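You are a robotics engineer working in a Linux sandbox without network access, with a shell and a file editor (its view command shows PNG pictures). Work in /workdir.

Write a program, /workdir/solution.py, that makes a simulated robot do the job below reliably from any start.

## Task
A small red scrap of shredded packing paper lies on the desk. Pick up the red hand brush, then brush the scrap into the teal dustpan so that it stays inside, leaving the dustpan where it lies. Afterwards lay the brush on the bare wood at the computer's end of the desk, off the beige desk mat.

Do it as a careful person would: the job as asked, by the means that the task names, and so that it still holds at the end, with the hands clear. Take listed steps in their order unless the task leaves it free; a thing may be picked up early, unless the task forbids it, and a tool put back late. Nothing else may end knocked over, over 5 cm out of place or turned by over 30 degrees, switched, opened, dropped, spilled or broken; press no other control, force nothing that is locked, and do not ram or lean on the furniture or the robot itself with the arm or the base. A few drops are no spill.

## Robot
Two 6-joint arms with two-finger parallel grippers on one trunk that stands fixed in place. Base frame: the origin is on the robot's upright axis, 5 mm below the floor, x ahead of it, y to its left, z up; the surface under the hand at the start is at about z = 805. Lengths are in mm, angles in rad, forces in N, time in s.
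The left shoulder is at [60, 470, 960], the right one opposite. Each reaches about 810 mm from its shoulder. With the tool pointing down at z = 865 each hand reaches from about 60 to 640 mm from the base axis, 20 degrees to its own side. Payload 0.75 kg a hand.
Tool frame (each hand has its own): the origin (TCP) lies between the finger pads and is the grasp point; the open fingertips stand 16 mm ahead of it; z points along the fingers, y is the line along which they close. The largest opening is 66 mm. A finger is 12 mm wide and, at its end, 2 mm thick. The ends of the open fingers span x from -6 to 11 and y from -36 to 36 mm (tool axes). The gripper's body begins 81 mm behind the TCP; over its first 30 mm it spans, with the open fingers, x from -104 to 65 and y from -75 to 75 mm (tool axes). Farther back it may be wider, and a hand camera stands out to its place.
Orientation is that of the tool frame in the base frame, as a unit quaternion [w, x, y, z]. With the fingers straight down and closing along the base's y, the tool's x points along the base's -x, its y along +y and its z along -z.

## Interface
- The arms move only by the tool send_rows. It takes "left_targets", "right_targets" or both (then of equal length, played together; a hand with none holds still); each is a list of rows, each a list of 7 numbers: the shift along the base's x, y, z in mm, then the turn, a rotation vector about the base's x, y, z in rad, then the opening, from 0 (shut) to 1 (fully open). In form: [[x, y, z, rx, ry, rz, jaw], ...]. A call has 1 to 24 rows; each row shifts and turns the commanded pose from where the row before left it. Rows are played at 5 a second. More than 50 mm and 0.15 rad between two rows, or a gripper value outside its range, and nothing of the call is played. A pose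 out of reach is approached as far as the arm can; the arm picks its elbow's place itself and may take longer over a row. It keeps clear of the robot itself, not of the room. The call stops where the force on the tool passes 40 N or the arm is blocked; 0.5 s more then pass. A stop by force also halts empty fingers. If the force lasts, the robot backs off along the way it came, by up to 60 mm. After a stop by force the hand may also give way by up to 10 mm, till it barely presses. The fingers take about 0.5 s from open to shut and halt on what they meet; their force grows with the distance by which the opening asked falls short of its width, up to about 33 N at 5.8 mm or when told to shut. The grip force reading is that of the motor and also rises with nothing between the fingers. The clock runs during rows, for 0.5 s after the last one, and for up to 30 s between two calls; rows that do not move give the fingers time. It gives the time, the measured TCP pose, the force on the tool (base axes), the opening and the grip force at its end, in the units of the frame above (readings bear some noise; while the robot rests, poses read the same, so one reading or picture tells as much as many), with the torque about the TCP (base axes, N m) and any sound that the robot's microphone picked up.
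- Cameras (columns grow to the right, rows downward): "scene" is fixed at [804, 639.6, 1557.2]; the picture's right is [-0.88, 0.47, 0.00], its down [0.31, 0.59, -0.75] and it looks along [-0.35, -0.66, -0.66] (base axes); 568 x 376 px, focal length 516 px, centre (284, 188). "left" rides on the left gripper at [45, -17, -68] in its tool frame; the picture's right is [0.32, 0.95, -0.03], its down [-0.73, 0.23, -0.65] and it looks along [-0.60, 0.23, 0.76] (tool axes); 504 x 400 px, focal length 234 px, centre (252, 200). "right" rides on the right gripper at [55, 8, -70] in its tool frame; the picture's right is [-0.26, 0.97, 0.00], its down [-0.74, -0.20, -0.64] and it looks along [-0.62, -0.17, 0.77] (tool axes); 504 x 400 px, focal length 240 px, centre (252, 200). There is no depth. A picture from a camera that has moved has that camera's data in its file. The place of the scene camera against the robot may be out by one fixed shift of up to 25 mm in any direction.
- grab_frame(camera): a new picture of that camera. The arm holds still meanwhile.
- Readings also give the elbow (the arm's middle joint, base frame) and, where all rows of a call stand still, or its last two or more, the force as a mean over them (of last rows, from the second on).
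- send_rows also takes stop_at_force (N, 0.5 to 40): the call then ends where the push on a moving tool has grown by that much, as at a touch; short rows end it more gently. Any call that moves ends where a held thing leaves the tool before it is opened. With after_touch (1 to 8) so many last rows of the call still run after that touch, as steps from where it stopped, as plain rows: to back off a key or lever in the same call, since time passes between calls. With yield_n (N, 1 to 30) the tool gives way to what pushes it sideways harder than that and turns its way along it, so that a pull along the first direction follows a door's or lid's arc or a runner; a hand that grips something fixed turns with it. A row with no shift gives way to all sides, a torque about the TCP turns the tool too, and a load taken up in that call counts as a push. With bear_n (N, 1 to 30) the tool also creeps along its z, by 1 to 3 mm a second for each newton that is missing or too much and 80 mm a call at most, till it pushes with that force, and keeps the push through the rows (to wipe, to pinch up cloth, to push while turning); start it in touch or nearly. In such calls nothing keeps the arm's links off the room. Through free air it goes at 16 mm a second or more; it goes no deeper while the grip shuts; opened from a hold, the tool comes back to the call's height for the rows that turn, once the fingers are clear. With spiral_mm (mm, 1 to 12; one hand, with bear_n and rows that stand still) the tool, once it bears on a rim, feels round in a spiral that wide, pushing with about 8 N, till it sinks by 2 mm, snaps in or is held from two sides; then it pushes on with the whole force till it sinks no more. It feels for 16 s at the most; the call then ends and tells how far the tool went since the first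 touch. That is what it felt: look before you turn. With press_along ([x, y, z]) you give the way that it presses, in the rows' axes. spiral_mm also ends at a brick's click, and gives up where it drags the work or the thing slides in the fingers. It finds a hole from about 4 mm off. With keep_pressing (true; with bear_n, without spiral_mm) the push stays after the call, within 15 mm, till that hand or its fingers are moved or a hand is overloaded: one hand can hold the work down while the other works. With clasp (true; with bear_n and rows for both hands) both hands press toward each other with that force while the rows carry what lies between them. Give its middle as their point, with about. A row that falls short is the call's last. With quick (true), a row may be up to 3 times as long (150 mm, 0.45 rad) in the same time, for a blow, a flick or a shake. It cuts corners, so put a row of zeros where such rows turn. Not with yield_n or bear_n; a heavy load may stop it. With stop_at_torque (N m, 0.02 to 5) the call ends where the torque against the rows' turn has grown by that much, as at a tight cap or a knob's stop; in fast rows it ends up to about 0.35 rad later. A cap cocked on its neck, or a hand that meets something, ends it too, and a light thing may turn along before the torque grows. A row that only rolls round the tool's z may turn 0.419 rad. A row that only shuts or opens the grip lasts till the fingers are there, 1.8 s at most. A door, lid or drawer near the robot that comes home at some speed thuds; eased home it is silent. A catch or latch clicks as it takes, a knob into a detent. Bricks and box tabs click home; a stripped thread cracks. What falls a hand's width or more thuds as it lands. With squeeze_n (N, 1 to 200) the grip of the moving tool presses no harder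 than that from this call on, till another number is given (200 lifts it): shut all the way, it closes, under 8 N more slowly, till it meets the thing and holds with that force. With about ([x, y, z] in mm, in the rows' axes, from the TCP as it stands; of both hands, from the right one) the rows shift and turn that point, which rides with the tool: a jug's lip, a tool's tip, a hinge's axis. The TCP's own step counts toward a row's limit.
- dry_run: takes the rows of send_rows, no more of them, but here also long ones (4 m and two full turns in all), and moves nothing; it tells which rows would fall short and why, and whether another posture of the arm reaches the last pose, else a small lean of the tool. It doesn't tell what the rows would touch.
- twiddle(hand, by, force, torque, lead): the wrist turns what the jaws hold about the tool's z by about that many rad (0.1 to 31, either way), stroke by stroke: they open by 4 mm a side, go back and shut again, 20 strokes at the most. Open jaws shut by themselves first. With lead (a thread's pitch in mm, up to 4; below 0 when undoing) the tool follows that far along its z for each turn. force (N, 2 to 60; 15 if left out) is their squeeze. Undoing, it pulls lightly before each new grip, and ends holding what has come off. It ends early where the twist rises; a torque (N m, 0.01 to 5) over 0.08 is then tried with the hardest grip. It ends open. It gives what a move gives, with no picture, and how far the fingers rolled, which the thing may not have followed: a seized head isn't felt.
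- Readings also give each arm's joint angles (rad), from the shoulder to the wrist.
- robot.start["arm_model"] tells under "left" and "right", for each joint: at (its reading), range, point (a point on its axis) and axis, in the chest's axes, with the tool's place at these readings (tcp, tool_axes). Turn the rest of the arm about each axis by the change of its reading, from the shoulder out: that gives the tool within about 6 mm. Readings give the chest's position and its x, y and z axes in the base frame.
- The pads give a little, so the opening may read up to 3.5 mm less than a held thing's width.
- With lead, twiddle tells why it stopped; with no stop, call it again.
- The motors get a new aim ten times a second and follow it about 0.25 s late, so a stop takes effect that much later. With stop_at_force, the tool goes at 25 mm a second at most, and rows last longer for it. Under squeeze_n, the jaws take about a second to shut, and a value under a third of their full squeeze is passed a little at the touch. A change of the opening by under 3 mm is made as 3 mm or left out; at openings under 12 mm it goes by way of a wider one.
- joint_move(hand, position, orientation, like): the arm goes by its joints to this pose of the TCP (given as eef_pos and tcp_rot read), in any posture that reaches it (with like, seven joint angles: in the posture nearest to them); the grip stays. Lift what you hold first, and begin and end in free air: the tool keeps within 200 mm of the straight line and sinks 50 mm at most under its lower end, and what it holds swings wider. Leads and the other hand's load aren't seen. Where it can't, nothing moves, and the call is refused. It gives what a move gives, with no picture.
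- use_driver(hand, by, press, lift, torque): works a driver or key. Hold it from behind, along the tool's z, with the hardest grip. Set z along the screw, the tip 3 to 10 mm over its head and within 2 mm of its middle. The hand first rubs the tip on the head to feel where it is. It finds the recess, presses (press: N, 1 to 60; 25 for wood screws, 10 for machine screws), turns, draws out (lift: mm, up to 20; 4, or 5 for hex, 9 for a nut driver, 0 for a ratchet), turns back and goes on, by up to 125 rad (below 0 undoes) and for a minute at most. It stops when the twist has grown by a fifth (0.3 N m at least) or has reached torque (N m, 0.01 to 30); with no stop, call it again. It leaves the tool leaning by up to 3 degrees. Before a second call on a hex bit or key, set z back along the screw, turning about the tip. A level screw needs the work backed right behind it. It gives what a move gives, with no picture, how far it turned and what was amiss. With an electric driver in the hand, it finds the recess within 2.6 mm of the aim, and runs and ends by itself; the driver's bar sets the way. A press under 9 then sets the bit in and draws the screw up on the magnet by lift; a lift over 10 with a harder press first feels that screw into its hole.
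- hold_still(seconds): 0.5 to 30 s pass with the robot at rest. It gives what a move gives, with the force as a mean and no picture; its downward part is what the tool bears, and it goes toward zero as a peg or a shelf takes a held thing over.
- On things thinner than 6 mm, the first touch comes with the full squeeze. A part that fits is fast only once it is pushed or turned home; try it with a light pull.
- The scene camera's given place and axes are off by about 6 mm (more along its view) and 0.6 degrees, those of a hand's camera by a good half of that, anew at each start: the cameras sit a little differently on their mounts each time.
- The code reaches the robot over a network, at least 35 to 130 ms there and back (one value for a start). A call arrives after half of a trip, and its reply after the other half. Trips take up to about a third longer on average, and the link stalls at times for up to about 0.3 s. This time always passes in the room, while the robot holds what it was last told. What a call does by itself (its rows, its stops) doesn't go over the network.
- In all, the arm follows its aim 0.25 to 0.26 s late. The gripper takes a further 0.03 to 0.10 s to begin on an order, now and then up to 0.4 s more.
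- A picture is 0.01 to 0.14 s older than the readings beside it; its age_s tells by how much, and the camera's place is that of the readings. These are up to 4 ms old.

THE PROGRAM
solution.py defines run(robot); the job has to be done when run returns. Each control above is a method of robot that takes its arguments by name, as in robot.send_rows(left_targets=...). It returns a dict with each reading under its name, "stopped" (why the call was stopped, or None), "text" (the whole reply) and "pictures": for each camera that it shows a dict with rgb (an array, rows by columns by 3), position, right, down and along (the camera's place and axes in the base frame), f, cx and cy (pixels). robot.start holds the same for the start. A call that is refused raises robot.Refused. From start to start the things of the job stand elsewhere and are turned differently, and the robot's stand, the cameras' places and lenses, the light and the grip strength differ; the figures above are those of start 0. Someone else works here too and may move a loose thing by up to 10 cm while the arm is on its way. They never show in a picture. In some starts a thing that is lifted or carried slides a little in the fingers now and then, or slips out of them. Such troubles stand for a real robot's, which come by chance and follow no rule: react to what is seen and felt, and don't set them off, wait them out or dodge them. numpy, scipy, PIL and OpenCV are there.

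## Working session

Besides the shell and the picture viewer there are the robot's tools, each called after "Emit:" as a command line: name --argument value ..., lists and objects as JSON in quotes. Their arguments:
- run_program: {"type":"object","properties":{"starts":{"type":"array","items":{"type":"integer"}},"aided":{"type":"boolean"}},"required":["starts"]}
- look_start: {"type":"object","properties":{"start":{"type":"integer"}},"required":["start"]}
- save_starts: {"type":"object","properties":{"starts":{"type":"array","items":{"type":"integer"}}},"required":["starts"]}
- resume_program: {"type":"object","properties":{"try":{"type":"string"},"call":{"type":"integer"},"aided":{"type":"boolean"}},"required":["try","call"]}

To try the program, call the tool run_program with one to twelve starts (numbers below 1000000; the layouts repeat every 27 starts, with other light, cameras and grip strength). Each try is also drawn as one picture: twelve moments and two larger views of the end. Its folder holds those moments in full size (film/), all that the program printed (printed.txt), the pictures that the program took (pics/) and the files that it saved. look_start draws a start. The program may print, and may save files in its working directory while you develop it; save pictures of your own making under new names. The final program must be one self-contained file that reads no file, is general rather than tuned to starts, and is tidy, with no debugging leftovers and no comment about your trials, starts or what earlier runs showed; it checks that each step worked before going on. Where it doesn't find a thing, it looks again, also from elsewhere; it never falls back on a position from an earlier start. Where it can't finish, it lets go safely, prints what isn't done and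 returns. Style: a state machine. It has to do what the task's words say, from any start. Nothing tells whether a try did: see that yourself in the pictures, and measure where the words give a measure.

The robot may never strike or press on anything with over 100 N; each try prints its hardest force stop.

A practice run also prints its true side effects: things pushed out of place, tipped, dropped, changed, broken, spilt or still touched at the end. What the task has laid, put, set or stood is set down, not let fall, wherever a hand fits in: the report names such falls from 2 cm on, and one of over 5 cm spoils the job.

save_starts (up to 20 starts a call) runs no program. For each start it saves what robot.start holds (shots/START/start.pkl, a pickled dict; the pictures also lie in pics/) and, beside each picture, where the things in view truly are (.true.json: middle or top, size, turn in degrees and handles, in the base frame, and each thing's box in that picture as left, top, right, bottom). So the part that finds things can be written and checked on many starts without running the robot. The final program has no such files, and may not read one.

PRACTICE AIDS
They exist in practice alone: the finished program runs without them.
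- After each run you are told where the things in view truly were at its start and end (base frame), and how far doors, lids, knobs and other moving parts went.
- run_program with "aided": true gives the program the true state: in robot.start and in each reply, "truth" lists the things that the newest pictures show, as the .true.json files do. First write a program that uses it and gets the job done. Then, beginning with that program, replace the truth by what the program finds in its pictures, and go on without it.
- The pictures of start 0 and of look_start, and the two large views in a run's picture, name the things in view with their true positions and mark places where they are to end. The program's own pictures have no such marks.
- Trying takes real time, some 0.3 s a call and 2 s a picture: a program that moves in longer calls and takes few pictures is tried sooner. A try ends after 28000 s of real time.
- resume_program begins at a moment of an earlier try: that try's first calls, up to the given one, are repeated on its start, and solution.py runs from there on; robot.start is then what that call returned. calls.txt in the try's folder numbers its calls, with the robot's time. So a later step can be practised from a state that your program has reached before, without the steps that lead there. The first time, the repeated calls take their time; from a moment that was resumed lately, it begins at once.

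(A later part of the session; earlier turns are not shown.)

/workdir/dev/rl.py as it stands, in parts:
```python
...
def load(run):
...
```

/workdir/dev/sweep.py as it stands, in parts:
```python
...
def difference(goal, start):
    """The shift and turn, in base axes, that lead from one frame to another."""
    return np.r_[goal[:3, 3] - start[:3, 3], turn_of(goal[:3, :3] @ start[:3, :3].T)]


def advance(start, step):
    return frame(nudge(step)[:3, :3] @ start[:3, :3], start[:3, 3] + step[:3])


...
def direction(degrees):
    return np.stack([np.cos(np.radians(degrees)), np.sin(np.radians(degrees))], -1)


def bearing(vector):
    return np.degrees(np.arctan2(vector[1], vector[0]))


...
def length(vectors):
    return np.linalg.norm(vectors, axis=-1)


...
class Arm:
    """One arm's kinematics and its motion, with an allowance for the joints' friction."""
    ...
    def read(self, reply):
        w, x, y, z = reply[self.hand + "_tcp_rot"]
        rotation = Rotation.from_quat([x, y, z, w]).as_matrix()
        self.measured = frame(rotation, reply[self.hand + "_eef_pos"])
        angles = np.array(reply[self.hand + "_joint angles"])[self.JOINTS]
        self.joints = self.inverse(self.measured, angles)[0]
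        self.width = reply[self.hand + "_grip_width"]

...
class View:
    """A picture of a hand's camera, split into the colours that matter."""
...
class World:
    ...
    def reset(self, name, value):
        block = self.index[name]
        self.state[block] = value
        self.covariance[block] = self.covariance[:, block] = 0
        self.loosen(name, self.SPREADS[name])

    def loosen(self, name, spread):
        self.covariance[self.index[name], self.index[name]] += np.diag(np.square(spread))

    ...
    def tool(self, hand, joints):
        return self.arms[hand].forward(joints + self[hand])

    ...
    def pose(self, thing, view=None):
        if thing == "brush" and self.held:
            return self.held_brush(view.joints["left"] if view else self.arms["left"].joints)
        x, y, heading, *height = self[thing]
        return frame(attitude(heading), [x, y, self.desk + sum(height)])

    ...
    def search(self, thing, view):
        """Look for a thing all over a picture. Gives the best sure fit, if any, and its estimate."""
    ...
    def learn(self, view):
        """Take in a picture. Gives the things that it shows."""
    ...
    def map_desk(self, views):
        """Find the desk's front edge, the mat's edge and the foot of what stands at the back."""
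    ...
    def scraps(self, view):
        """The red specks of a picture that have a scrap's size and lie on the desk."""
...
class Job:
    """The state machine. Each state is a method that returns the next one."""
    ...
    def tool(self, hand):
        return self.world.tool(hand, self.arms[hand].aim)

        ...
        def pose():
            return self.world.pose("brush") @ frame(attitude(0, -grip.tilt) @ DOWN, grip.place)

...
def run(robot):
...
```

Emit:
run_program --starts '[56,58,59,60,65,66,70,78]' --aided true

```text
start 56: the program ran to its end; ended at 1059 s after 519 calls; force stops 0; side effects: none; picture: runs/031_start56/film.png
truly, at the start (base frame, mm): hand brush middle [471.0, 200.0, 837.0], turned -90.0 degrees; paper shred middle [333.0, -1.0, 796.0], turned 36.0 degrees; dustpan top [574.0, -95.0, 800.0], turned -1.0 degrees; standing desk right end top [559.0, -61.0, 795.0], turned -90.0 degrees; desk standing height button middle [291.0, -191.0, 732.0], slid to -0.0 (shut 0.0, open 2.0); dustpan middle [536.0, -94.0, 827.0], turned -1.0 degrees; computer glass door middle [552.0, -450.0, 920.0], turned to 0.0 degrees (shut 0.0, open 100.0); mouse middle [623.0, 320.0, 818.0], turned -102.0 degrees
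truly, at the end (base frame, mm): hand brush middle [570.0, 76.0, 834.0], turned 0.0 degrees; dustpan top [574.0, -95.0, 800.0], turned -1.0 degrees; standing desk right end top [559.0, -61.0, 795.0], turned -90.0 degrees; dustpan middle [536.0, -95.0, 827.0], turned -1.0 degrees; desk standing height button middle [291.0, -191.0, 732.0], slid to -0.0 (shut 0.0, open 2.0); desk sitting height button middle [291.0, -162.0, 732.0], slid to -0.0 (shut 0.0, open 2.0); desk down button middle [291.0, -133.0, 732.0], slid to -0.0 (shut 0.0, open 2.0); mouse middle [623.0, 320.0, 818.0], turned -102.0 degrees; mini radio tuning dial middle [860.0, 133.0, 1006.0], turned to 0.0 degrees (shut 0.0, open 270.0); computer glass door middle [552.0, -450.0, 920.0], turned to 0.0 degrees (shut 0.0, open 100.0); mini radio power button middle [868.0, 122.0, 972.0], slid to -0.0 (shut 0.0, open 2.0); monitor power button middle [849.0, 237.0, 1006.0], slid to -0.0 (shut 0.0, open 2.0)
truly, parts that move: desk standing height button slides from 0 (shut) to 2 (open) mm: -0 at the start, -0 to -0 on the way, -0 at the end; computer glass door turns from 0 (shut) to 100 (open) degrees: 0 at the start, 0 to 0 on the way, 0 at the end; monitor power button slides from 0 (shut) to 2 (open) mm: -0 at the start, -0 to -0 on the way, -0 at the end; desk keyboard function key slides from 0 (shut) to 4 (open) mm: -0 at the start, -0 to -0 on the way, -0 at the end; mini radio tuning dial turns from 0 (shut) to 270 (open) degrees: 0 at the start, 0 to 0 on the way, 0 at the end; desk keyboard second alt key slides from 0 (shut) to 4 (open) mm: -0 at the start, -0 to -0 on the way, -0 at the end; desk keyboard period key slides from 0 (shut) to 4 (open) mm: -0 at the start, -0 to -0 on the way,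 -0 at the end; desk keyboard second control key slides from 0 (shut) to 4 (open) mm: -0 at the start, -0 to -0 on the way, -0 at the end
Trouble in uncover: the scrap is not in sight
Trouble in uncover: the scrap is not in sight
Trouble in uncover: the scrap is not in sight
Trouble in uncover: the scrap is not in sight
Trouble in uncover: the scrap is not in sight
Trouble in uncover: the scrap is not in sight
Trouble in uncover: the scrap is not in sight
Trouble in uncover: the scrap is not in sight
Trouble in inspect: the scrap is not in sight
Not done: the scrap is not in the dustpan.
strokes 16 troubles 9 t 1059.0
LET_GO @518 t1058

start 58: the program ran to its end; ended at 200 s after 103 calls; force stops 0; side effects: none; picture: runs/031_start58/film.png
truly, at the start (base frame, mm): hand brush middle [455.0, 198.0, 840.0], turned -88.0 degrees; paper shred middle [384.0, -47.0, 800.0], turned 165.0 degrees; dustpan top [560.0, -106.0, 803.0], turned -166.0 degrees; standing desk right end top [552.0, -60.0, 798.0], turned -88.0 degrees; desk down button middle [288.0, -142.0, 735.0], slid to -0.0 (shut 0.0, open 2.0); desk sitting height button middle [289.0, -171.0, 735.0], slid to -0.0 (shut 0.0, open 2.0); desk up button middle [287.0, -113.0, 735.0], slid to -0.0 (shut 0.0, open 2.0); desk standing height button middle [290.0, -200.0, 735.0], slid to -0.0 (shut 0.0, open 2.0); dustpan middle [597.0, -96.0, 830.0], turned -166.0 degrees; mouse middle [602.0, 324.0, 821.0], turned -100.0 degrees; mouse scroll wheel middle [630.0, 312.0, 828.0], turned to 0.0 degrees (shut 0.0, open 360.0); computer glass door middle [560.0, -449.0, 923.0], turned to 0.0 degrees (shut 0.0, open 100.0)
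truly, at the end (base frame, mm): hand brush middle [536.0, 89.0, 837.0], turned 3.0 degrees; paper shred middle [534.0, -113.0, 804.0], turned -74.0 degrees; dustpan top [560.0, -106.0, 804.0], turned -166.0 degrees; standing desk right end top [552.0, -60.0, 799.0], turned -88.0 degrees; dustpan middle [597.0, -96.0, 830.0], turned -166.0 degrees; computer glass door middle [560.0, -449.0, 923.0], turned to 0.0 degrees (shut 0.0, open 100.0); mouse middle [602.0, 324.0, 822.0], turned -100.0 degrees; mouse scroll wheel middle [630.0, 312.0, 829.0], turned to -0.0 degrees (shut 0.0, open 360.0); mini radio tuning dial middle [846.0, 145.0, 1010.0], turned to 0.0 degrees (shut 0.0, open 270.0); mini radio power button middle [855.0, 135.0, 976.0], slid to -0.0 (shut 0.0, open 2.0); monitor power button middle [831.0, 249.0, 1010.0], slid to -0.0 (shut 0.0, open 2.0)
truly, parts that move: desk down button slides from 0 (shut) to 2 (open) mm: -0 at the start, -0 to -0 on the way, -0 at the end; desk sitting height button slides from 0 (shut) to 2 (open) mm: -0 at the start, -0 to -0 on the way, -0 at the end; desk up button slides from 0 (shut) to 2 (open) mm: -0 at the start, -0 to -0 on the way, -0 at the end; desk standing height button slides from 0 (shut) to 2 (open) mm: -0 at the start, -0 to -0 on the way, -0 at the end; mouse scroll wheel turns from 0 (shut) to 360 (open) degrees: 0 at the start, 0 to 0 on the way, -0 at the end; computer glass door turns from 0 (shut) to 100 (open) degrees: 0 at the start, 0 to 0 on the way, 0 at the end; desk keyboard menu key slides from 0 (shut) to 4 (open) mm: -0 at the start, -0 to -0 on the way, -0 at the end; monitor power button slides from 0 (shut) to 2 (open) mm: -0 at the start, -0 to -0 on the way, -0 at the end
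strokes 4 troubles 0 t 199.2
   -> S[106 -1]  TRUE S[106 -1 a92 t0] dpan[0 0 0] berr[4 1 z0 y-0.4]

start 59: the program ran to its end; ended at 189 s after 86 calls; force stops 0; side effects: none; picture: runs/031_start59/film.png
truly, at the start (base frame, mm): hand brush middle [386.0, 140.0, 849.0], turned -88.0 degrees; paper shred middle [275.0, 32.0, 809.0], turned 80.0 degrees; dustpan top [497.0, -163.0, 812.0], turned 179.0 degrees; standing desk right end top [484.0, -118.0, 807.0], turned -88.0 degrees; dustpan middle [535.0, -164.0, 839.0], turned 179.0 degrees; mouse middle [534.0, 265.0, 830.0], turned -100.0 degrees; computer glass door middle [491.0, -507.0, 933.0], turned to 0.0 degrees (shut 0.0, open 100.0)
truly, at the end (base frame, mm): hand brush middle [492.0, 27.0, 847.0], turned 0.0 degrees; paper shred middle [492.0, -177.0, 813.0], turned 18.0 degrees; dustpan top [498.0, -163.0, 813.0], turned 179.0 degrees; standing desk right end top [484.0, -118.0, 808.0], turned -88.0 degrees; dustpan middle [536.0, -164.0, 839.0], turned 179.0 degrees; computer glass door middle [491.0, -507.0, 933.0], turned to 0.0 degrees (shut 0.0, open 100.0); mouse middle [534.0, 265.0, 831.0], turned -100.0 degrees; mini radio tuning dial middle [778.0, 86.0, 1019.0], turned to 0.0 degrees (shut 0.0, open 270.0); mini radio power button middle [786.0, 76.0, 985.0], slid to -0.0 (shut 0.0, open 2.0); monitor power button middle [763.0, 190.0, 1019.0], slid to -0.0 (shut 0.0, open 2.0); desk keyboard second control key middle [520.0, 411.0, 837.0], slid to -0.0 (shut 0.0, open 4.0); keycap box middle [823.0, -100.0, 862.0], turned -88.0 degrees; spare keyboard middle [753.0, 240.0, 897.0], turned -88.0 degrees
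truly, parts that move: computer glass door turns from 0 (shut) to 100 (open) degrees: 0 at the start, 0 to 0 on the way, 0 at the end; desk keyboard second control key slides from 0 (shut) to 4 (open) mm: -0 at the start, -0 to -0 on the way, -0 at the end; desk keyboard second shift key slides from 0 (shut) to 4 (open) mm: -0 at the start, -0 to -0 on the way, -0 at the end; desk keyboard enter key slides from 0 (shut) to 4 (open) mm: -0 at the start, -0 to -0 on the way, -0 at the end; mini radio tuning dial turns from 0 (shut) to 270 (open) degrees: 0 at the start, 0 to 0 on the way, 0 at the end; desk keyboard quote key slides from 0 (shut) to 4 (open) mm: -0 at the start, -0 to -0 on the way, -0 at the end; desk keyboard open-bracket key slides from 0 (shut) to 4 (open) mm: -0 at the start, -0 to -0 on the way, -0 at the end; desk keyboard menu key slides from 0 (shut) to 4 (open) mm: -0 at the start, -0 to -0 on the way, -0 at the end
strokes 5 troubles 0 t 187.9
   -> S[126 -15]  TRUE S[128 -14 a19 t0] dpan[1 0 0] berr[0 -2 z0 y1.1]

start 60: the program ran to its end; ended at 105 s after 56 calls; force stops 0; side effects: none; picture: runs/031_start60/film.png
truly, at the start (base frame, mm): hand brush middle [412.0, 121.0, 843.0], turned -93.0 degrees; dustpan top [496.0, -185.0, 806.0], turned -179.0 degrees; standing desk right end top [487.0, -145.0, 801.0], turned -93.0 degrees; dustpan middle [534.0, -184.0, 833.0], turned -179.0 degrees; mouse middle [571.0, 232.0, 824.0], turned -105.0 degrees; computer glass door middle [459.0, -533.0, 926.0], turned to 0.0 degrees (shut 0.0, open 100.0); desk keyboard function key middle [571.0, 427.0, 831.0], slid to -0.0 (shut 0.0, open 4.0)
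truly, at the end (base frame, mm): hand brush middle [500.0, 1.0, 840.0], turned -4.0 degrees; paper shred middle [488.0, -224.0, 807.0], turned 178.0 degrees; dustpan top [496.0, -185.0, 807.0], turned -179.0 degrees; standing desk right end top [487.0, -145.0, 802.0], turned -93.0 degrees; dustpan middle [534.0, -184.0, 833.0], turned -179.0 degrees; mouse middle [571.0, 232.0, 825.0], turned -105.0 degrees; computer glass door middle [459.0, -533.0, 926.0], turned to 0.0 degrees (shut 0.0, open 100.0); mini radio tuning dial middle [798.0, 33.0, 1013.0], turned to 0.0 degrees (shut 0.0, open 270.0); mini radio power button middle [805.0, 21.0, 979.0], slid to -0.0 (shut 0.0, open 2.0); monitor power button middle [792.0, 137.0, 1013.0], slid to -0.0 (shut 0.0, open 2.0)
truly, parts that move: computer glass door turns from 0 (shut) to 100 (open) degrees: 0 at the start, 0 to 0 on the way, 0 at the end; desk keyboard function key slides from 0 (shut) to 4 (open) mm: -0 at the start, -0 to -0 on the way, -0 at the end; desk keyboard backspace key slides from 0 (shut) to 4 (open) mm: -0 at the start, -0 to -0 on the way, -0 at the end; monitor power button slides from 0 (shut) to 2 (open) mm: -0 at the start, -0 to -0 on the way, -0 at the end; desk keyboard second alt key slides from 0 (shut) to 4 (open) mm: -0 at the start, -0 to -0 on the way, -0 at the end; mini radio tuning dial turns from 0 (shut) to 270 (open) degrees: 0 at the start, 0 to 0 on the way, 0 at the end; desk keyboard comma key slides from 0 (shut) to 4 (open) mm: -0 at the start, -0 to -0 on the way, -0 at the end; desk keyboard m key slides from 0 (shut) to 4 (open) mm: -0 at the start, -0 to -0 on the way, -0 at the end
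strokes 2 troubles 0 t 104.6
   -> S[124 -39]  TRUE S[125 -39 a177 t0] dpan[0 0 0] berr[-2 -1 z1 y0.8]

start 65: the program ran to its end; ended at 244 s after 131 calls; force stops 0; side effects: none; picture: runs/031_start65/film.png
truly, at the start (base frame, mm): hand brush middle [450.0, 162.0, 840.0], turned -95.0 degrees; paper shred middle [380.0, -189.0, 800.0], turned 37.0 degrees; dustpan top [532.0, -151.0, 804.0], turned 95.0 degrees; standing desk right end top [517.0, -106.0, 798.0], turned -95.0 degrees; computer glass door middle [478.0, -493.0, 924.0], turned to 0.0 degrees (shut 0.0, open 100.0); dustpan middle [535.0, -189.0, 830.0], turned 95.0 degrees
truly, at the end (base frame, mm): hand brush middle [335.0, -87.0, 838.0], turned -93.0 degrees; paper shred middle [568.0, -132.0, 804.0], turned 7.0 degrees; dustpan top [532.0, -153.0, 804.0], turned 94.0 degrees; standing desk right end top [517.0, -106.0, 799.0], turned -95.0 degrees; dustpan middle [535.0, -191.0, 831.0], turned 94.0 degrees; computer glass door middle [478.0, -493.0, 924.0], turned to 0.0 degrees (shut 0.0, open 100.0); keycap box middle [846.0, -122.0, 853.0], turned -92.0 degrees; computer middle [705.0, -534.0, 908.0], turned -95.0 degrees; elephant plush middle [775.0, -507.0, 1235.0]; mouse middle [612.0, 269.0, 822.0], turned -107.0 degrees; mini radio power button middle [840.0, 51.0, 976.0], slid to -0.0 (shut 0.0, open 2.0); mini radio tuning dial middle [833.0, 63.0, 1010.0], turned to 0.0 degrees (shut 0.0, open 270.0)
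truly, parts that move: computer glass door turns from 0 (shut) to 100 (open) degrees: 0 at the start, 0 to 0 on the way, 0 at the end; desk keyboard enter key slides from 0 (shut) to 4 (open) mm: -0 at the start, -0 to -0 on the way, -0 at the end; desk keyboard backslash key slides from 0 (shut) to 4 (open) mm: -0 at the start, -0 to -0 on the way, -0 at the end; desk keyboard backspace key slides from 0 (shut) to 4 (open) mm: -0 at the start, -0 to -0 on the way, -0 at the end; monitor power button slides from 0 (shut) to 2 (open) mm: -0 at the start, -0 to -0 on the way, -0 at the end; mini radio tuning dial turns from 0 (shut) to 270 (open) degrees: 0 at the start, 0 to 0 on the way, 0 at the end; mouse scroll wheel turns from 0 (shut) to 360 (open) degrees: -0 at the start, -0 to -0 on the way, 0 at the end; desk keyboard equals key slides from 0 (shut) to 4 (open) mm: -0 at the start, -0 to -0 on the way, -0 at the end
Trouble in uncover: the scrap is not in sight
Trouble in uncover: the scrap is not in sight
strokes 3 troubles 2 t 243.5
   -> S[116 38]  TRUE S[115 37 a93 t0] dpan[0 -2 -1] berr[-2 0 z-1 y-0.4]

start 66: the program ran to its end; ended at 525 s after 320 calls; force stops 0; side effects: none; picture: runs/031_start66/film.png
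truly, at the start (base frame, mm): hand brush middle [467.0, 182.0, 835.0], turned -92.0 degrees; paper shred middle [362.0, -52.0, 795.0], turned -23.0 degrees; dustpan top [561.0, -115.0, 798.0], turned 100.0 degrees; standing desk right end top [548.0, -82.0, 793.0], turned -92.0 degrees; desk down button middle [279.0, -147.0, 730.0], slid to -0.0 (shut 0.0, open 2.0); desk sitting height button middle [278.0, -176.0, 730.0], slid to -0.0 (shut 0.0, open 2.0); desk up button middle [280.0, -118.0, 730.0], slid to -0.0 (shut 0.0, open 2.0); desk standing height button middle [277.0, -205.0, 730.0], slid to -0.0 (shut 0.0, open 2.0); dustpan middle [568.0, -152.0, 825.0], turned 100.0 degrees; mouse middle [622.0, 298.0, 816.0], turned -104.0 degrees; mouse scroll wheel middle [650.0, 284.0, 823.0], turned to 0.0 degrees (shut 0.0, open 360.0); computer glass door middle [531.0, -471.0, 919.0], turned to 0.0 degrees (shut 0.0, open 100.0)
truly, at the end (base frame, mm): hand brush middle [358.0, -68.0, 832.0], turned -90.0 degrees; paper shred middle [567.0, -114.0, 799.0], turned -1.0 degrees; dustpan top [562.0, -115.0, 798.0], turned 100.0 degrees; standing desk right end top [548.0, -82.0, 793.0], turned -92.0 degrees; computer glass door middle [531.0, -471.0, 919.0], turned to 0.0 degrees (shut 0.0, open 100.0); dustpan middle [569.0, -152.0, 825.0], turned 100.0 degrees; mouse middle [622.0, 298.0, 816.0], turned -104.0 degrees; mouse scroll wheel middle [650.0, 284.0, 823.0], turned to 0.0 degrees (shut 0.0, open 360.0)
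truly, parts that move: desk down button slides from 0 (shut) to 2 (open) mm: -0 at the start, -0 to -0 on the way, -0 at the end; desk sitting height button slides from 0 (shut) to 2 (open) mm: -0 at the start, -0 to -0 on the way, -0 at the end; desk up button slides from 0 (shut) to 2 (open) mm: -0 at the start, -0 to -0 on the way, -0 at the end; desk standing height button slides from 0 (shut) to 2 (open) mm: -0 at the start, -0 to -0 on the way, -0 at the end; mouse scroll wheel turns from 0 (shut) to 360 (open) degrees: 0 at the start, 0 to 0 on the way, 0 at the end; computer glass door turns from 0 (shut) to 100 (open) degrees: 0 at the start, 0 to 0 on the way, 0 at the end; desk keyboard menu key slides from 0 (shut) to 4 (open) mm: -0 at the start, -0 to -0 on the way, -0 at the end; monitor power button slides from 0 (shut) to 2 (open) mm: -0 at the start, -0 to -0 on the way, -0 at the end
Trouble in uncover: the scrap is not in sight
Trouble in uncover: the scrap is not in sight
Trouble in uncover: the scrap is not in sight
Trouble in uncover: the scrap is not in sight
Trouble in uncover: the scrap is not in sight
Trouble in uncover: the scrap is not in sight
Trouble in uncover: the scrap is not in sight
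Trouble in uncover: the scrap is not in sight
Trouble in inspect: the scrap is not in sight
Not done: the scrap is not in the dustpan.
strokes 4 troubles 9 t 525.2
LET_GO @319 t524

start 70: the program ran to its end; ended at 597 s after 334 calls; force stops 0; side effects: none; picture: runs/031_start70/film.png
truly, at the start (base frame, mm): hand brush middle [416.0, 133.0, 847.0], turned -93.0 degrees; paper shred middle [329.0, 21.0, 807.0], turned 57.0 degrees; dustpan top [541.0, -218.0, 811.0], turned 0.0 degrees; standing desk right end top [493.0, -132.0, 806.0], turned -93.0 degrees; dustpan middle [503.0, -218.0, 837.0], turned 0.0 degrees; mouse middle [573.0, 246.0, 829.0], turned -105.0 degrees; computer glass door middle [469.0, -520.0, 931.0], turned to 0.0 degrees (shut 0.0, open 100.0); desk keyboard second control key middle [571.0, 393.0, 835.0], slid to -0.0 (shut 0.0, open 4.0); desk keyboard menu key middle [571.0, 417.0, 835.0], slid to -0.0 (shut 0.0, open 4.0); desk keyboard second shift key middle [590.0, 407.0, 835.0], slid to -0.0 (shut 0.0, open 4.0)
truly, at the end (base frame, mm): hand brush middle [481.0, -14.0, 844.0], turned 0.0 degrees; dustpan top [541.0, -218.0, 811.0], turned 1.0 degrees; standing desk right end top [493.0, -132.0, 806.0], turned -93.0 degrees; dustpan middle [504.0, -218.0, 837.0], turned 1.0 degrees; computer glass door middle [469.0, -520.0, 931.0], turned to 0.0 degrees (shut 0.0, open 100.0); mouse middle [573.0, 246.0, 829.0], turned -105.0 degrees; mini radio tuning dial middle [802.0, 49.0, 1017.0], turned to 0.0 degrees (shut 0.0, open 270.0); mini radio power button middle [810.0, 38.0, 983.0], slid to -0.0 (shut 0.0, open 2.0)
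truly, parts that move: computer glass door turns from 0 (shut) to 100 (open) degrees: 0 at the start, 0 to 0 on the way, 0 at the end; desk keyboard second control key slides from 0 (shut) to 4 (open) mm: -0 at the start, -0 to -0 on the way, -0 at the end; desk keyboard menu key slides from 0 (shut) to 4 (open) mm: -0 at the start, -0 to -0 on the way, -0 at the end; desk keyboard second shift key slides from 0 (shut) to 4 (open) mm: -0 at the start, -0 to -0 on the way, -0 at the end; desk keyboard slash key slides from 0 (shut) to 4 (open) mm: -0 at the start, -0 to -0 on the way, -0 at the end; mini radio tuning dial turns from 0 (shut) to 270 (open) degrees: 0 at the start, 0 to 0 on the way, 0 at the end; mini radio power button slides from 0 (shut) to 2 (open) mm: -0 at the start, -0 to -0 on the way, -0 at the end; desk keyboard semicolon key slides from 0 (shut) to 4 (open) mm: -0 at the start, -0 to -0 on the way, -0 at the end
Trouble in uncover: the scrap is not in sight
Trouble in uncover: the scrap is not in sight
Trouble in uncover: the scrap is not in sight
Trouble in uncover: the scrap is not in sight
Trouble in uncover: the scrap is not in sight
Trouble in uncover: the scrap is not in sight
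Trouble in uncover: the scrap is not in sight
Trouble in uncover: the scrap is not in sight
Trouble in inspect: the scrap is not in sight
Not done: the scrap is not in the dustpan.
strokes 7 troubles 9 t 597.0
LET_GO @333 t595

start 78: the program ran to its end; ended at 508 s after 282 calls; force stops 1, the hardest at 40 N; side effects: mouse was pushed out of place; wrist rest was pushed out of place; dustpan was pushed out of place; picture: runs/031_start78/film.png
truly, at the start (base frame, mm): hand brush middle [450.0, 258.0, 838.0], turned -88.0 degrees; paper shred middle [407.0, 94.0, 797.0], turned -122.0 degrees; dustpan top [575.0, -52.0, 801.0], turned -2.0 degrees; standing desk right end top [550.0, 2.0, 796.0], turned -88.0 degrees; desk sitting height button middle [288.0, -112.0, 733.0], slid to -0.0 (shut 0.0, open 2.0); desk standing height button middle [289.0, -141.0, 733.0], slid to -0.0 (shut 0.0, open 2.0); dustpan middle [537.0, -51.0, 827.0], turned -2.0 degrees; computer glass door middle [561.0, -388.0, 921.0], turned to 0.0 degrees (shut 0.0, open 100.0); mouse middle [597.0, 385.0, 819.0], turned -100.0 degrees
truly, at the end (base frame, mm): hand brush middle [350.0, 424.0, 818.0], turned 24.0 degrees; dustpan top [587.0, -122.0, 802.0], turned 24.0 degrees; standing desk right end top [550.0, 2.0, 797.0], turned -88.0 degrees; desk sitting height button middle [288.0, -112.0, 734.0], slid to -0.0 (shut 0.0, open 2.0); desk standing height button middle [289.0, -141.0, 734.0], slid to -0.0 (shut 0.0, open 2.0); desk down button middle [287.0, -83.0, 734.0], slid to -0.0 (shut 0.0, open 2.0); desk up button middle [285.0, -54.0, 734.0], slid to -0.0 (shut 0.0, open 2.0); dustpan middle [553.0, -137.0, 828.0], turned 24.0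 degrees; computer glass door middle [561.0, -388.0, 921.0], turned to 0.0 degrees (shut 0.0, open 100.0); mouse middle [678.0, 268.0, 820.0], turned -73.0 degrees
truly, parts that move: desk sitting height button slides from 0 (shut) to 2 (open) mm: -0 at the start, -0 to -0 on the way, -0 at the end; desk standing height button slides from 0 (shut) to 2 (open) mm: -0 at the start, -0 to -0 on the way, -0 at the end; computer glass door turns from 0 (shut) to 100 (open) degrees: 0 at the start, 0 to 0 on the way, 0 at the end; desk keyboard second control key slides from 0 (shut) to 4 (open) mm: -0 at the start, -0 to -0 on the way, -0 at the end; desk keyboard second shift key slides from 0 (shut) to 4 (open) mm: -0 at the start, -0 to -0 on the way, -0 at the end; desk keyboard enter key slides from 0 (shut) to 4 (open) mm: -0 at the start, -0 to -0 on the way, -0 at the end; desk keyboard backslash key slides from 0 (shut) to 4 (open) mm: -0 at the start, -0 to 2.1 on the way, -0 at the end; mini radio tuning dial turns from 0 (shut) to 270 (open) degrees: 0 at the start, 0 to 0 on the way, 0 at the end
Trouble in uncover: the scrap is not in sight
Trouble in uncover: the scrap is not in sight
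Trouble in approach: stopped in row 9 (right hand): the force on the tool passed its limit at 40 N (the readings are from after the stop) (hand on the other arm); the commanded pose is now the measured one
Trouble in uncover: the scrap is not in sight
Trouble in uncover: the brush has slipped
Trouble in recover: the brush is not in sight
Trouble in recover: the brush is not in sight
Trouble in recover: the brush is not in sight
Not done: the scrap is not in the dustpan.
Not done: the brush has not been seen to lie on the bare wood.
strokes 8 troubles 8 t 508.4
LET_GO @281 t507
```

```bash
cd /workdir
cat > dev/log.sh <<'E'
grep -E '^   (->|TROUBLE|STOP| plan)|^UNCOVER|^LAY|^REGRIP|^TAKE' /workdir/runs/$1/spy.txt | sed 's/berr.*//; s/ dpan\[0 0 0\]//; s/^ *//; s/ TRUE S/T/; s/ [0-9.]*s |//' | head -${2:-40} | tr '\n' ' ' | sed 's/plan/\n plan/g' | cut -c1-210; echo
E
for s in 56 66 70 78; do echo == $s; sh dev/log.sh 031_start$s 24; done
```

```text
== 56
-> S[375 -90] T[376 -89 a37 t0]  TAKE_HANDLE @16 t21 -> S[376 -91] T[376 -89 a37 t0]  
 plan 10.3 phi77 h-41 p4 a-30 ->[255 -178] +3 -> S[250 -188] T[252 -188 a53 t0]  
 plan 8.1 phi0 h-5 p12 a0 ->[-48 -160] +2 -> S[-54 -158] T[-49 -157 a83 t0]  
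 plan 5.1 phi-77 h-25 p14 a-20 ->[-16 15] +1 -> S[-17 15] T[-49 -157 a83 t0]  UNCOVER @50 t121 -> S[-51 -152] T[-49 -157 a83 t0]  
 plan 6.1 phi-66 h-31 p14 a-20 ->[-30 15] +1 -> S[-30 14] T[-49 -157 a83 t0]  UNCOVER @70 t166 -> S[-49 -150] T[-44 -149 a86 t0]  
 plan 6.7 phi-55 h-46 p14 a-20 ->[-16 15] +1 -> S[-16 15] T[-32 -100 a90 t1]  UNCOVER @81 t202 -> S[74 -204] T[76 -207 a83 t0]  
 plan 7.9 phi0 h-23 p12 a0 ->[-30 -160] +2 -> S[-33 -162] T[-32 -165 a68 t0]  
 plan 6.1 phi-15 h-68 p12 a0 ->[-48 -45] +1 -> S[-48 -45] T[-51 -131 a71 t0]  UNCOVER @102 t254 

== 66
-> S[35 -186] T[37 -186 a57 t0]  TAKE_HANDLE @20 t23 -> S[35 -186] T[37 -186 a57 t0]  
 plan 5.0 phi88 h7 p4 a-30 ->[-48 -178] +2 -> S[-45 -180] T[-43 -179 a68 t0]  
 plan 3.8 phi88 h-76 p6 a-22 ->[-48 70] +1 -> S[-41 96] T[-40 95 a68 t0]  
 plan 2.0 phi-88 h-18 p6 a-22 ->[115 15] +0 -> S[115 14] T[133 6 a79 t90]  UNCOVER @53 t117 TROUBLE the scrap is not in sight T[133 6 a79 t90]  -> S[115 13] T[133 6 a79 t90]  -> S[115 13] T[133 6 a79 t90]  UNCO

== 70
-> S[344 -240] T[346 -239 a57 t0]  TAKE_HANDLE @20 t24 -> S[344 -240] T[346 -239 a57 t0]  
 plan 12.5 phi66 h-80 p4 a-30 ->[115 -178] +3 -> S[100 -190] T[100 -189 a105 t0]  
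 plan 10.1 phi0 h-18 p12 a0 ->[-30 -146] +2 -> S[-34 -144] T[-31 -146 a72 t0]  
 plan 7.9 phi-55 h-40 p14 a-20 ->[-16 15] +1 -> S[-19 14] T[-31 -146 a72 t0]  UNCOVER @54 t118 -> S[-16 -192] T[-31 -146 a72 t0]  
 plan 9.8 phi0 h-73 p12 a0 ->[-30 -146] +2 -> S[-28 -145] T[-27 -147 a17 t0]  
 plan 8.0 phi-55 h-39 p14 a-20 ->[-16 -15] +1 -> S[-17 -15] T[-27 -147 a17 t0]  UNCOVER @77 t182 -> S[-23 -177] T[-27 -147 a17 t0]  
 plan 8.2 phi-15 h-71 p12 a0 ->[-30 -45] +1 -> S[-38 -36] T[-27 -147 a17 t0]  
 plan 5.1 phi-77 h-74 p14 a-20 ->[115 45] +0 -> S[115 45] T[-27 -147 a17 t0]  UNCOVER @97 t229 TROUBLE the scrap is not in sight T[190 33 a132 t90] dpan[1 0 1]  -> S[114 46] T[190 33 a132 t90] dpan[1 0 1]  

== 78
-> S[307 -139] T[306 -140 a60 t0]  TAKE_HANDLE @20 t23 -> S[306 -140] T[306 -140 a60 t0]  
 plan 9.9 phi88 h-53 p4 a-30 ->[255 -178] +3 -> S[251 -180] T[251 -179 a67 t0]  
 plan 8.7 phi0 h-2 p12 a0 ->[-16 -178] +2 -> S[-17 -178] T[-19 -183 a89 t0]  UNCOVER @45 t83 -> S[-21 -184] T[-19 -183 a89 t0]  
 plan 7.0 phi-15 h-67 p12 a0 ->[-48 -15] +1 -> S[-48 -16] T[-100 -166 a63 t0] dpan[16 -86 26]  UNCOVER @81 t151 -> S[-20 -181] T[-100 -166 a63 t0] dpan[16 -86 26]  
 plan 7.7 phi-15 h-68 p12 a0 ->[-48 15] +1 -> S[-20 -180] T[-100 -166 a63 t0] dpan[16 -86 26]  
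 plan 9.2 phi-15 h-68 p12 a0 ->[-48 15] +1 -> S[-41 23] T[-100 -166 a63 t0] dpan[16 -86 26]  UNCOVER @102 t193 TROUBLE the scrap is not in sight T[-100 -166 a63 t0] dpan[16 -86 26]  -> S[-40 25] T[-100 -166 a63
```

```bash
cd /workdir/dev && cat > crops.py <<'E'
"collect crops round the true scrap from the logs of runs -> crops.pkl"
import pickle,sys,glob,numpy as np,cv2
out=[]
for f in sorted(sum((glob.glob(f'/workdir/runs/{a}*/log.pkl') for a in sys.argv[1:]),[])):
    L=pickle.load(open(f,'rb'))
    for n,d in enumerate(L):
        if 'pic' not in d: continue
        T={t['name']+('_top' if 'top' in t else ''):t for t in d.get('truth') or []}
        if 'paper shred' not in T: continue
        p=d['pic'];S=T['paper shred'];v=(np.array(S['centre'])-p['position'])@np.array([p['right'],p['down'],p['along']]).T
        out.append((f.split('/')[-2],n,d['cam'],v[:2]/v[2]*p['f']+[p['cx'],p['cy']],v[2],S['tilt']))
pickle.dump(out,open('crops.pkl','wb'));print(len(out))
E
python crops.py 031; python - <<'E'
import pickle,numpy as np,cv2
C=[c for c in pickle.load(open('/workdir/dev/crops.pkl','rb')) if c[5]>45];ims=[];Ls={}
import collections;print(collections.Counter(c[0] for c in C))
seen=collections.Counter()
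for r,n,cam,px,z,t in C:
    seen[r]+=1
    if seen[r]>6: continue
    L=Ls.setdefault(r,None) or Ls.__setitem__(r,pickle.load(open(f'/workdir/runs/{r}/log.pkl','rb'))) or Ls[r]
    im=cv2.resize(cv2.getRectSubPix(np.asarray(L[n]['pic']['rgb'],np.uint8),(70,70),tuple(px.round()+.5)),None,fx=3.5,fy=3.5,interpolation=cv2.INTER_NEAREST)
    cv2.putText(im,f'{r[9:]} {n} {z:.0f}',(2,14),0,.5,(255,255,0));ims.append(im[...,::-1])
ims+=[ims[0]*0]*(-len(ims)%6)
cv2.imwrite('/workdir/dev/m.png',np.vstack([np.hstack(ims[k:k+6]) for k in range(0,len(ims),6)]))
E
```

```text
269
Counter({'031_start66': 66, '031_start70': 42})
```

View /workdir/dev/m.png

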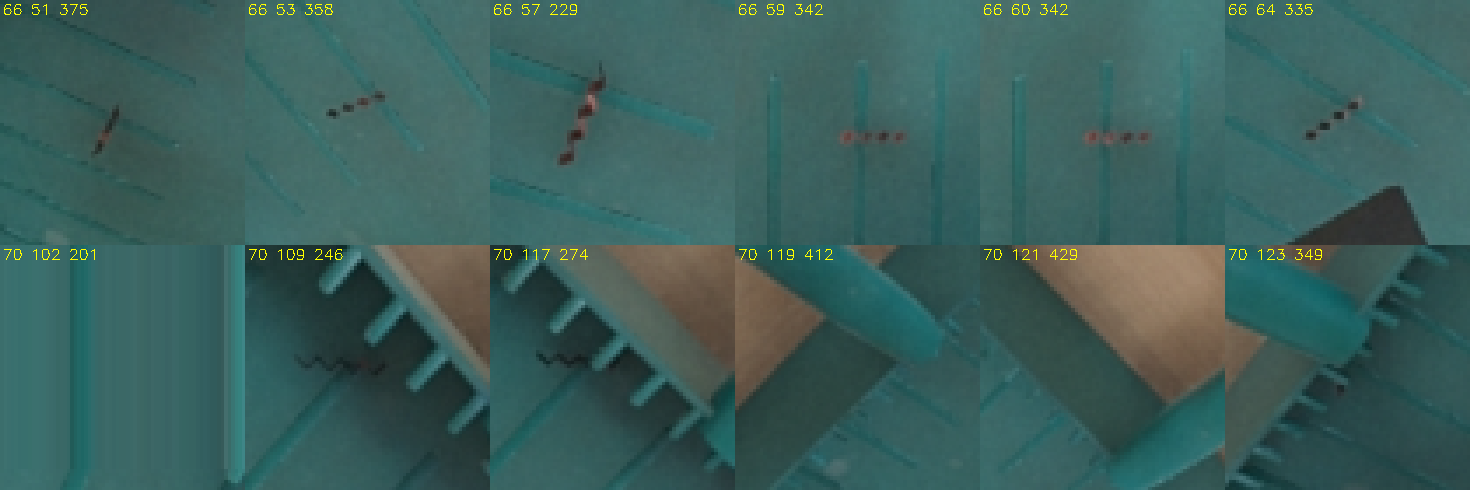

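```bash
cd /workdir/dev
mkdir -p data; cat > data.py <<'E'
"replay logs through the filter and keep, for each picture, the world and the true scrap"
import sys,glob,copy,pickle,os
from sweep import *
def one(f):
    L=pickle.load(open(f,'rb'));name=f.split('/')[-2]
    class F: start=L[0]
    job=Job(F);w=job.world;A=job.left;closed=False;out=[];epoch=0;known={}
    for a in job.arms.values(): a.robot=None
    for n,d in enumerate(L[1:],1):
        _,k=d['call'];T={t['name']+('_top' if 'top' in t else ''):t for t in d.get('truth') or []}
        if 'left_targets' in k and w.held: epoch+=1
        if 'dustpan' in T: P=T['dustpan']
        if 'paper shred' in T and 'P' in dir(): known[epoch]=(np.array(T['paper shred']['centre'][:2])-P['centre'][:2]-171.5*direction(P['yaw']))@direction([P['yaw']+180,P['yaw']+270]).T
        if 'pic' in d:
            if len(out)>=70: break
            v=View(d['cam'],d['pic'],job.arms);job.views.append(v);w.learn(v);out.append([name,n,copy.deepcopy(w),d['cam'],d['pic'],epoch]);continue
        for h,a in job.arms.items():
            a.read(d)
            for row in k.get(h+'_targets',[]): a.jaw=row[6]
        if A.jaw==0 and not w.mat: w.map_desk(job.views)
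        if not w.held and 15<A.width<26:
            t=(np.linalg.inv(w.pose('brush'))@w.tool('left',A.joints))[:3,3];w.reset('grip',[t[0],0,t[2],0,0]);w.held=True
        if closed and A.jaw==1:
            if w.held: Q=w.pose('brush');w.held=False;w.reset('brush',[*Q[:2,3],bearing(Q[:,0]),0])
            w.loosen('brush',[30,30,5,1])
        closed=A.jaw==0
    for o in out:
        o[5]=known.get(o[5])
        for e in('front','mat','back','end','shelf'): setattr(o[2],e,getattr(w,e))
    pickle.dump(out,open(f'/workdir/dev/data/{name}.pkl','wb'))
if __name__=='__main__':
    from multiprocessing import Pool
    Pool(2).map(one,sorted(sum((glob.glob(f'/workdir/runs/{a}*/log.pkl') for a in sys.argv[1:]),[])),1)
E
time OMP_NUM_THREADS=1 python data.py 031 023; ls data | wc -l
python - <<'E'
import pickle,numpy as np,cv2
ims=[]
for r,ns in(('031_start56',range(38,58)),('031_start70',range(42,56))):
    L=pickle.load(open(f'/workdir/runs/{r}/log.pkl','rb'))
    for n in [n for n in ns if 'pic' in L[n]][:4]:
        im=np.array(L[n]['pic']['rgb'],np.uint8)[...,::-1].copy();cv2.putText(im,f'{r[9:]} {n}',(2,14),0,.5,(0,255,255));ims.append(im)
cv2.imwrite('/workdir/dev/m.png',cv2.resize(np.vstack([np.hstack(ims[k:k+4]) for k in range(0,len(ims),4)]),None,fx=.85,fy=.85,interpolation=cv2.INTER_AREA))
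E
```

```text
14
real	0m39.961s
user	1m12.834s
sys	0m1.461s
```

View /workdir/dev/m.png

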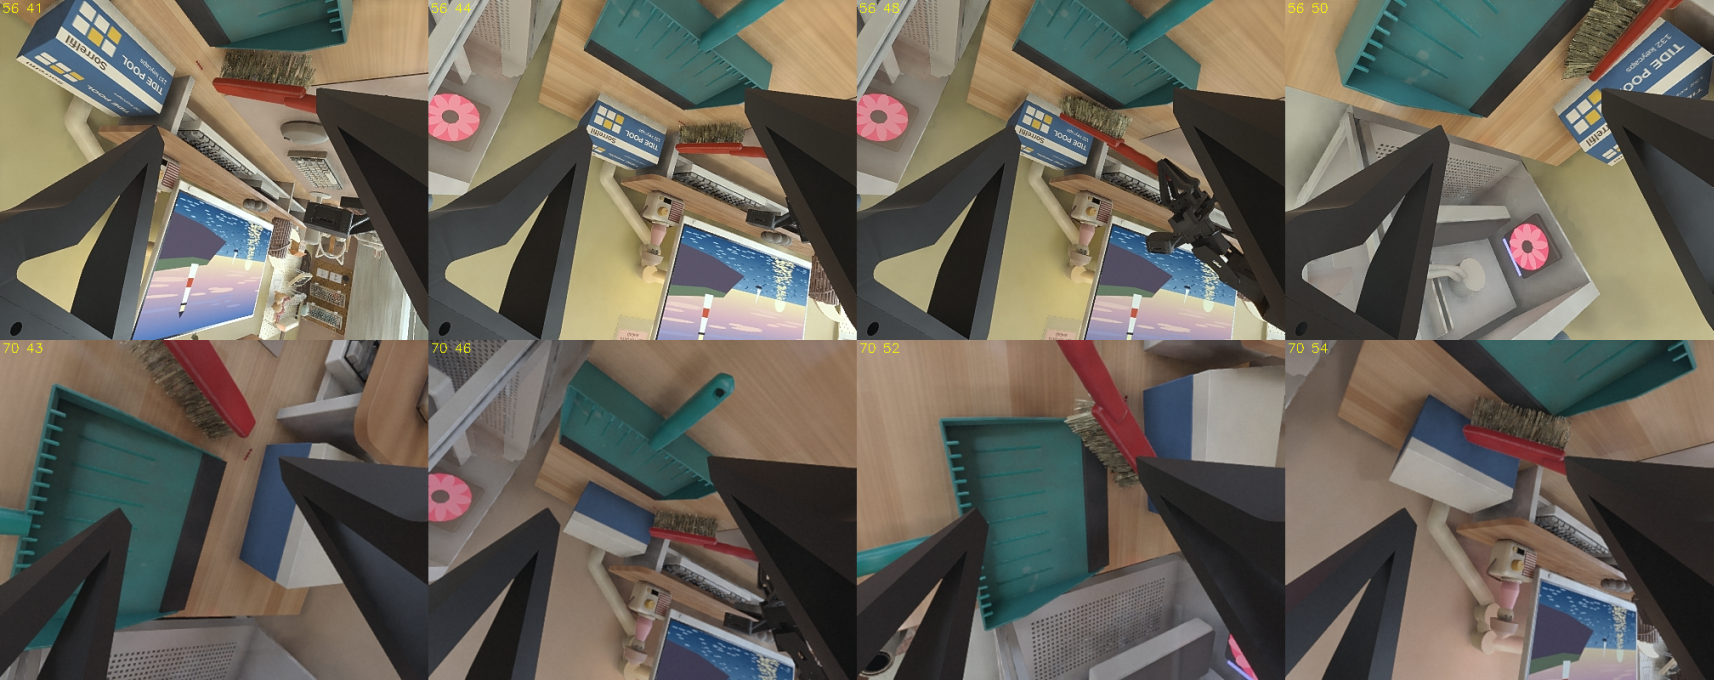

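```bash
cd /workdir && awk '/^UNCOVER @45/,/^UNCOVER @81/' runs/031_start78/spy.txt | sed 's/grip.*//' | cut -c1-140; cat > dev/pics.py <<'E'
import pickle,numpy as np,cv2,sys
r=sys.argv[1];L=pickle.load(open(f'/workdir/runs/{r}/log.pkl','rb'));ims=[]
for n in [n for n in range(int(sys.argv[2]),min(len(L),int(sys.argv[3])+1)) if 'pic' in L[n]][:8]:
    im=np.array(L[n]['pic']['rgb'],np.uint8)[...,::-1].copy();cv2.putText(im,f'{r[9:]} {n}',(2,18),0,.7,(0,255,255));ims.append(im)
c=min(4,len(ims));ims+=[ims[0]*0]*(-len(ims)%c);k=float(sys.argv[4]) if len(sys.argv)>4 else .65
cv2.imwrite('/workdir/dev/m.png',cv2.resize(np.vstack([np.hstack(ims[i:i+c]) for i in range(0,len(ims),c)]),None,fx=k,fy=k,interpolation=cv2.INTER_AREA))
E
python dev/pics.py 031_start78 66 84; python - <<'E'
import pickle,numpy as np
L=pickle.load(open('/workdir/runs/031_start78/log.pkl','rb'))
for n in range(66,82):
    d=L[n];T={t['name']:t for t in d['truth'] if 'centre' in t}
    print(n,[k[0] for k in d['call'][1]],*[(T[k]['centre'],T[k]['yaw']) for k in('dustpan','hand brush') if k in T],np.round(d.get('left_eef_pos',0)))
E
```

```text
UNCOVER @45 t83
    pic 49 r p b(0 0.00 0.0) p(156 0.97 0.7)
    pic 52 r bp b(157 0.93 1.5) p(213 0.99 0.9)
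    pic 54 r bp b(119 0.95 0.7) p(250 0.97 0.5)
    pic 56 r bp b(155 0.93 1.5) p(193 0.98 1.5)
    pic 58 r bp b(146 0.96 2.7) p(180 0.92 1.3)
    pic 60 r bp b(124 0.98 1.0) p(279 0.95 0.7)
    pic 63 r p b(0 0.00 0.0) p(196 0.97 1.9)
    pic 65 r p b(0 0.00 0.0) p(113 0.97 0.9)
    pic 66 r p b(0 0.00 0.0) p(111 0.97 0.8)
    pic 69 r bp b(94 0.89 0.7) p(242 1.00 0.9) sc[-21 -184 L22]
   -> S[-21 -184]  TRUE S[-19 -183 a89 t0] dpan[0 0 0] berr[-3 -1 z-4 y0.7] 
APPROACH @69 t124
    plan 7.0 6.3s | phi-15 h-67 p12 a0 ->[-48 -15] +1
SWEEP @72 t136
    pic 73 r bp b(93 0.99 1.1) p(194 0.96 0.5) sc[-21 -183 L21]
FIND_SCRAP @76 t141
    pic 79 r b b(31 0.70 3.4) p(9 0.11 1.9)
    pic 81 r  b(0 0.00 0.0) p(8 0.09 0.5)
   -> S[-48 -16]  TRUE S[-100 -166 a63 t0] dpan[16 -86 26] berr[15 191 z-2 y24.4] 
UNCOVER @81 t151
66 ['c'] ([537.0, -51.0, 828.0], -2.0) ([284.0, 44.0, 835.0], -1.0) 0
67 ['r'] ([537.0, -51.0, 828.0], -2.0) ([284.0, 44.0, 835.0], -1.0) [171.  31. 857.]
68 ['r'] ([537.0, -51.0, 828.0], -2.0) ([284.0, 44.0, 835.0], -1.0) [171.  31. 857.]
69 ['c'] ([537.0, -51.0, 828.0], -2.0) ([284.0, 44.0, 835.0], -1.0) 0
70 ['r'] ([537.0, -51.0, 828.0], -2.0) ([284.0, 44.0, 835.0], -1.0) [171.  31. 856.]
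71 ['l'] ([537.0, -51.0, 828.0], -2.0) ([284.0, 44.0, 835.0], -1.0) [171.  31. 856.]
72 ['l'] ([537.0, -51.0, 828.0], -2.0) ([284.0, 45.0, 835.0], -1.0) [170.  32. 855.]
73 ['c'] ([537.0, -51.0, 828.0], -2.0) ([284.0, 45.0, 835.0], -1.0) 0
74 ['l'] ([537.0, -51.0, 828.0], -2.0) ([289.0, 27.0, 863.0], -3.0) [181.  20. 913.]
75 ['l'] ([553.0, -137.0, 828.0], 24.0) ([327.0, -158.0, 850.0], 3.0) [ 206. -170.  890.]
76 ['l'] ([553.0, -137.0, 828.0], 24.0) ([317.0, -100.0, 850.0], -3.0) [ 202. -103.  895.]
77 ['r'] ([553.0, -137.0, 828.0], 24.0) ([317.0, -99.0, 850.0], -3.0) [ 202. -101.  895.]
78 ['r'] ([553.0, -137.0, 828.0], 24.0) ([317.0, -99.0, 850.0], -3.0) [ 202. -101.  895.]
79 ['c'] ([553.0, -137.0, 828.0], 24.0) ([317.0, -99.0, 850.0], -3.0) 0
80 ['r'] ([553.0, -137.0, 828.0], 24.0) ([317.0, -99.0, 850.0], -3.0) [ 202. -101.  895.]
81 ['c'] ([553.0, -137.0, 828.0], 24.0) ([317.0, -99.0, 850.0], -3.0) 0
```

View /workdir/dev/m.png

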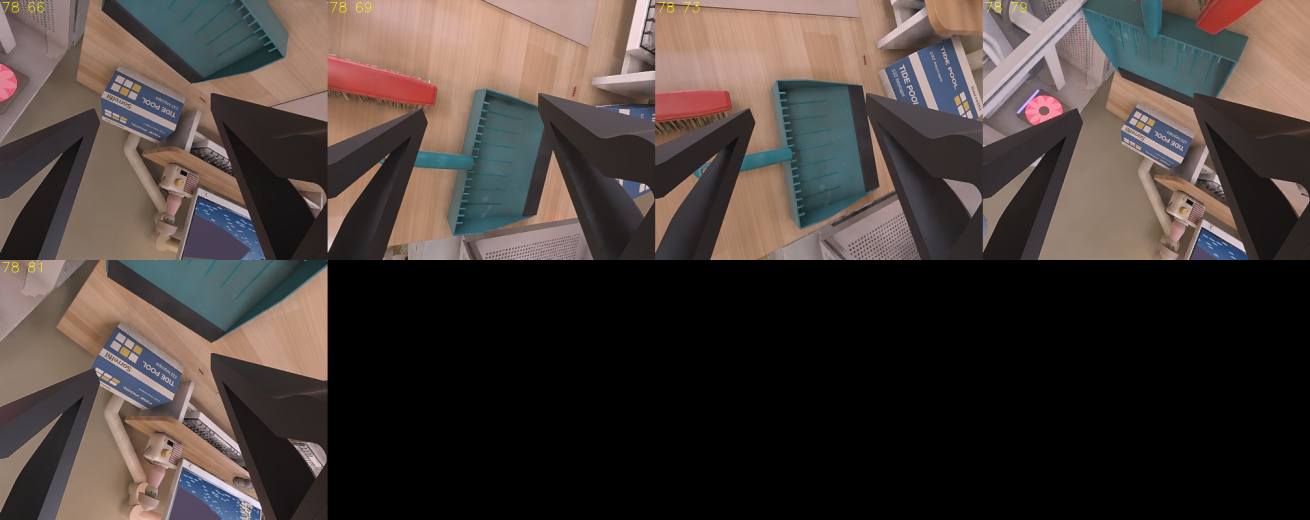

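```bash
cd /workdir && python - <<'E'
import pickle,numpy as np,glob,re,collections,sys
sys.path.insert(0,'dev')
from sweep import *
L=pickle.load(open('/workdir/runs/031_start78/log.pkl','rb'))
for n in (71,72): print(L[n]['text'][:420].split('\nleft_eef')[0])
print(L[70]['left_joint angles'],L[70]['left_elbow'],L[70]['right_eef_pos'],L[70]['right_elbow'])
for f in sorted(glob.glob('runs/031*/log.pkl')):
    L=pickle.load(open(f,'rb'))
    class F: start=L[0]
    A={h:Arm(F,h) for h in('left','right')};E=[];bad=[]
    for n,d in enumerate(L[1:],1):
        for h,a in A.items():
            if h+'_targets' in d['call'][1]:
                a.read(d)
                for row in d['call'][1][h+'_targets']: a.command=advance(a.command,np.array(row[:6]))
                e=difference(a.command,a.measured)
                if re.search('short|reach|could not',d['text']) or d['stopped']: bad.append((n,h[0],round(length(e[:3])),round(length(e[3:]),2)));a.command=a.measured
                else: E.append((length(e[:3]),length(e[3:])))
    print(f[5:16],np.percentile(E,[50,99,100],axis=0).round(2).T.tolist(),bad[:6])
E
```

```text
t: 135.3
t: 136.1
[1.487, 0.428, 0.0, 1.733, -0.475, 0.934, 1.56] [75.1, 291.9, 1208.0] [455.7, -24.9, 1046.0] [163.2, -357.0, 1225.2]
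031_start56 [[11.5, 42.78, 46.95], [0.03, 0.08, 0.09]] [(34, 'l', 18, np.float64(0.05))]
031_start58 [[9.74, 34.86, 37.79], [0.03, 0.06, 0.06]] [(28, 'l', 13, np.float64(0.02))]
031_start59 [[7.88, 22.18, 22.53], [0.03, 0.06, 0.07]] []
031_start60 [[6.53, 23.9, 24.45], [0.03, 0.07, 0.07]] []
031_start65 [[7.55, 20.73, 21.05], [0.03, 0.07, 0.07]] []
031_start66 [[7.39, 26.67, 27.65], [0.03, 0.07, 0.07]] []
031_start70 [[8.13, 35.3, 36.28], [0.03, 0.08, 0.08]] []
031_start78 [[8.76, 25.36, 26.08], [0.03, 0.06, 0.07]] [(48, 'l', 66, np.float64(0.41)), (71, 'l', 387, np.float64(0.99)), (72, 'l', 229, np.float64(0.59)), (84, 'l', 64, np.float64(0.4)), (88, 'l', 94, np.float64(0.48)), (94, 'l', 138, np.float64(0.76))]
```

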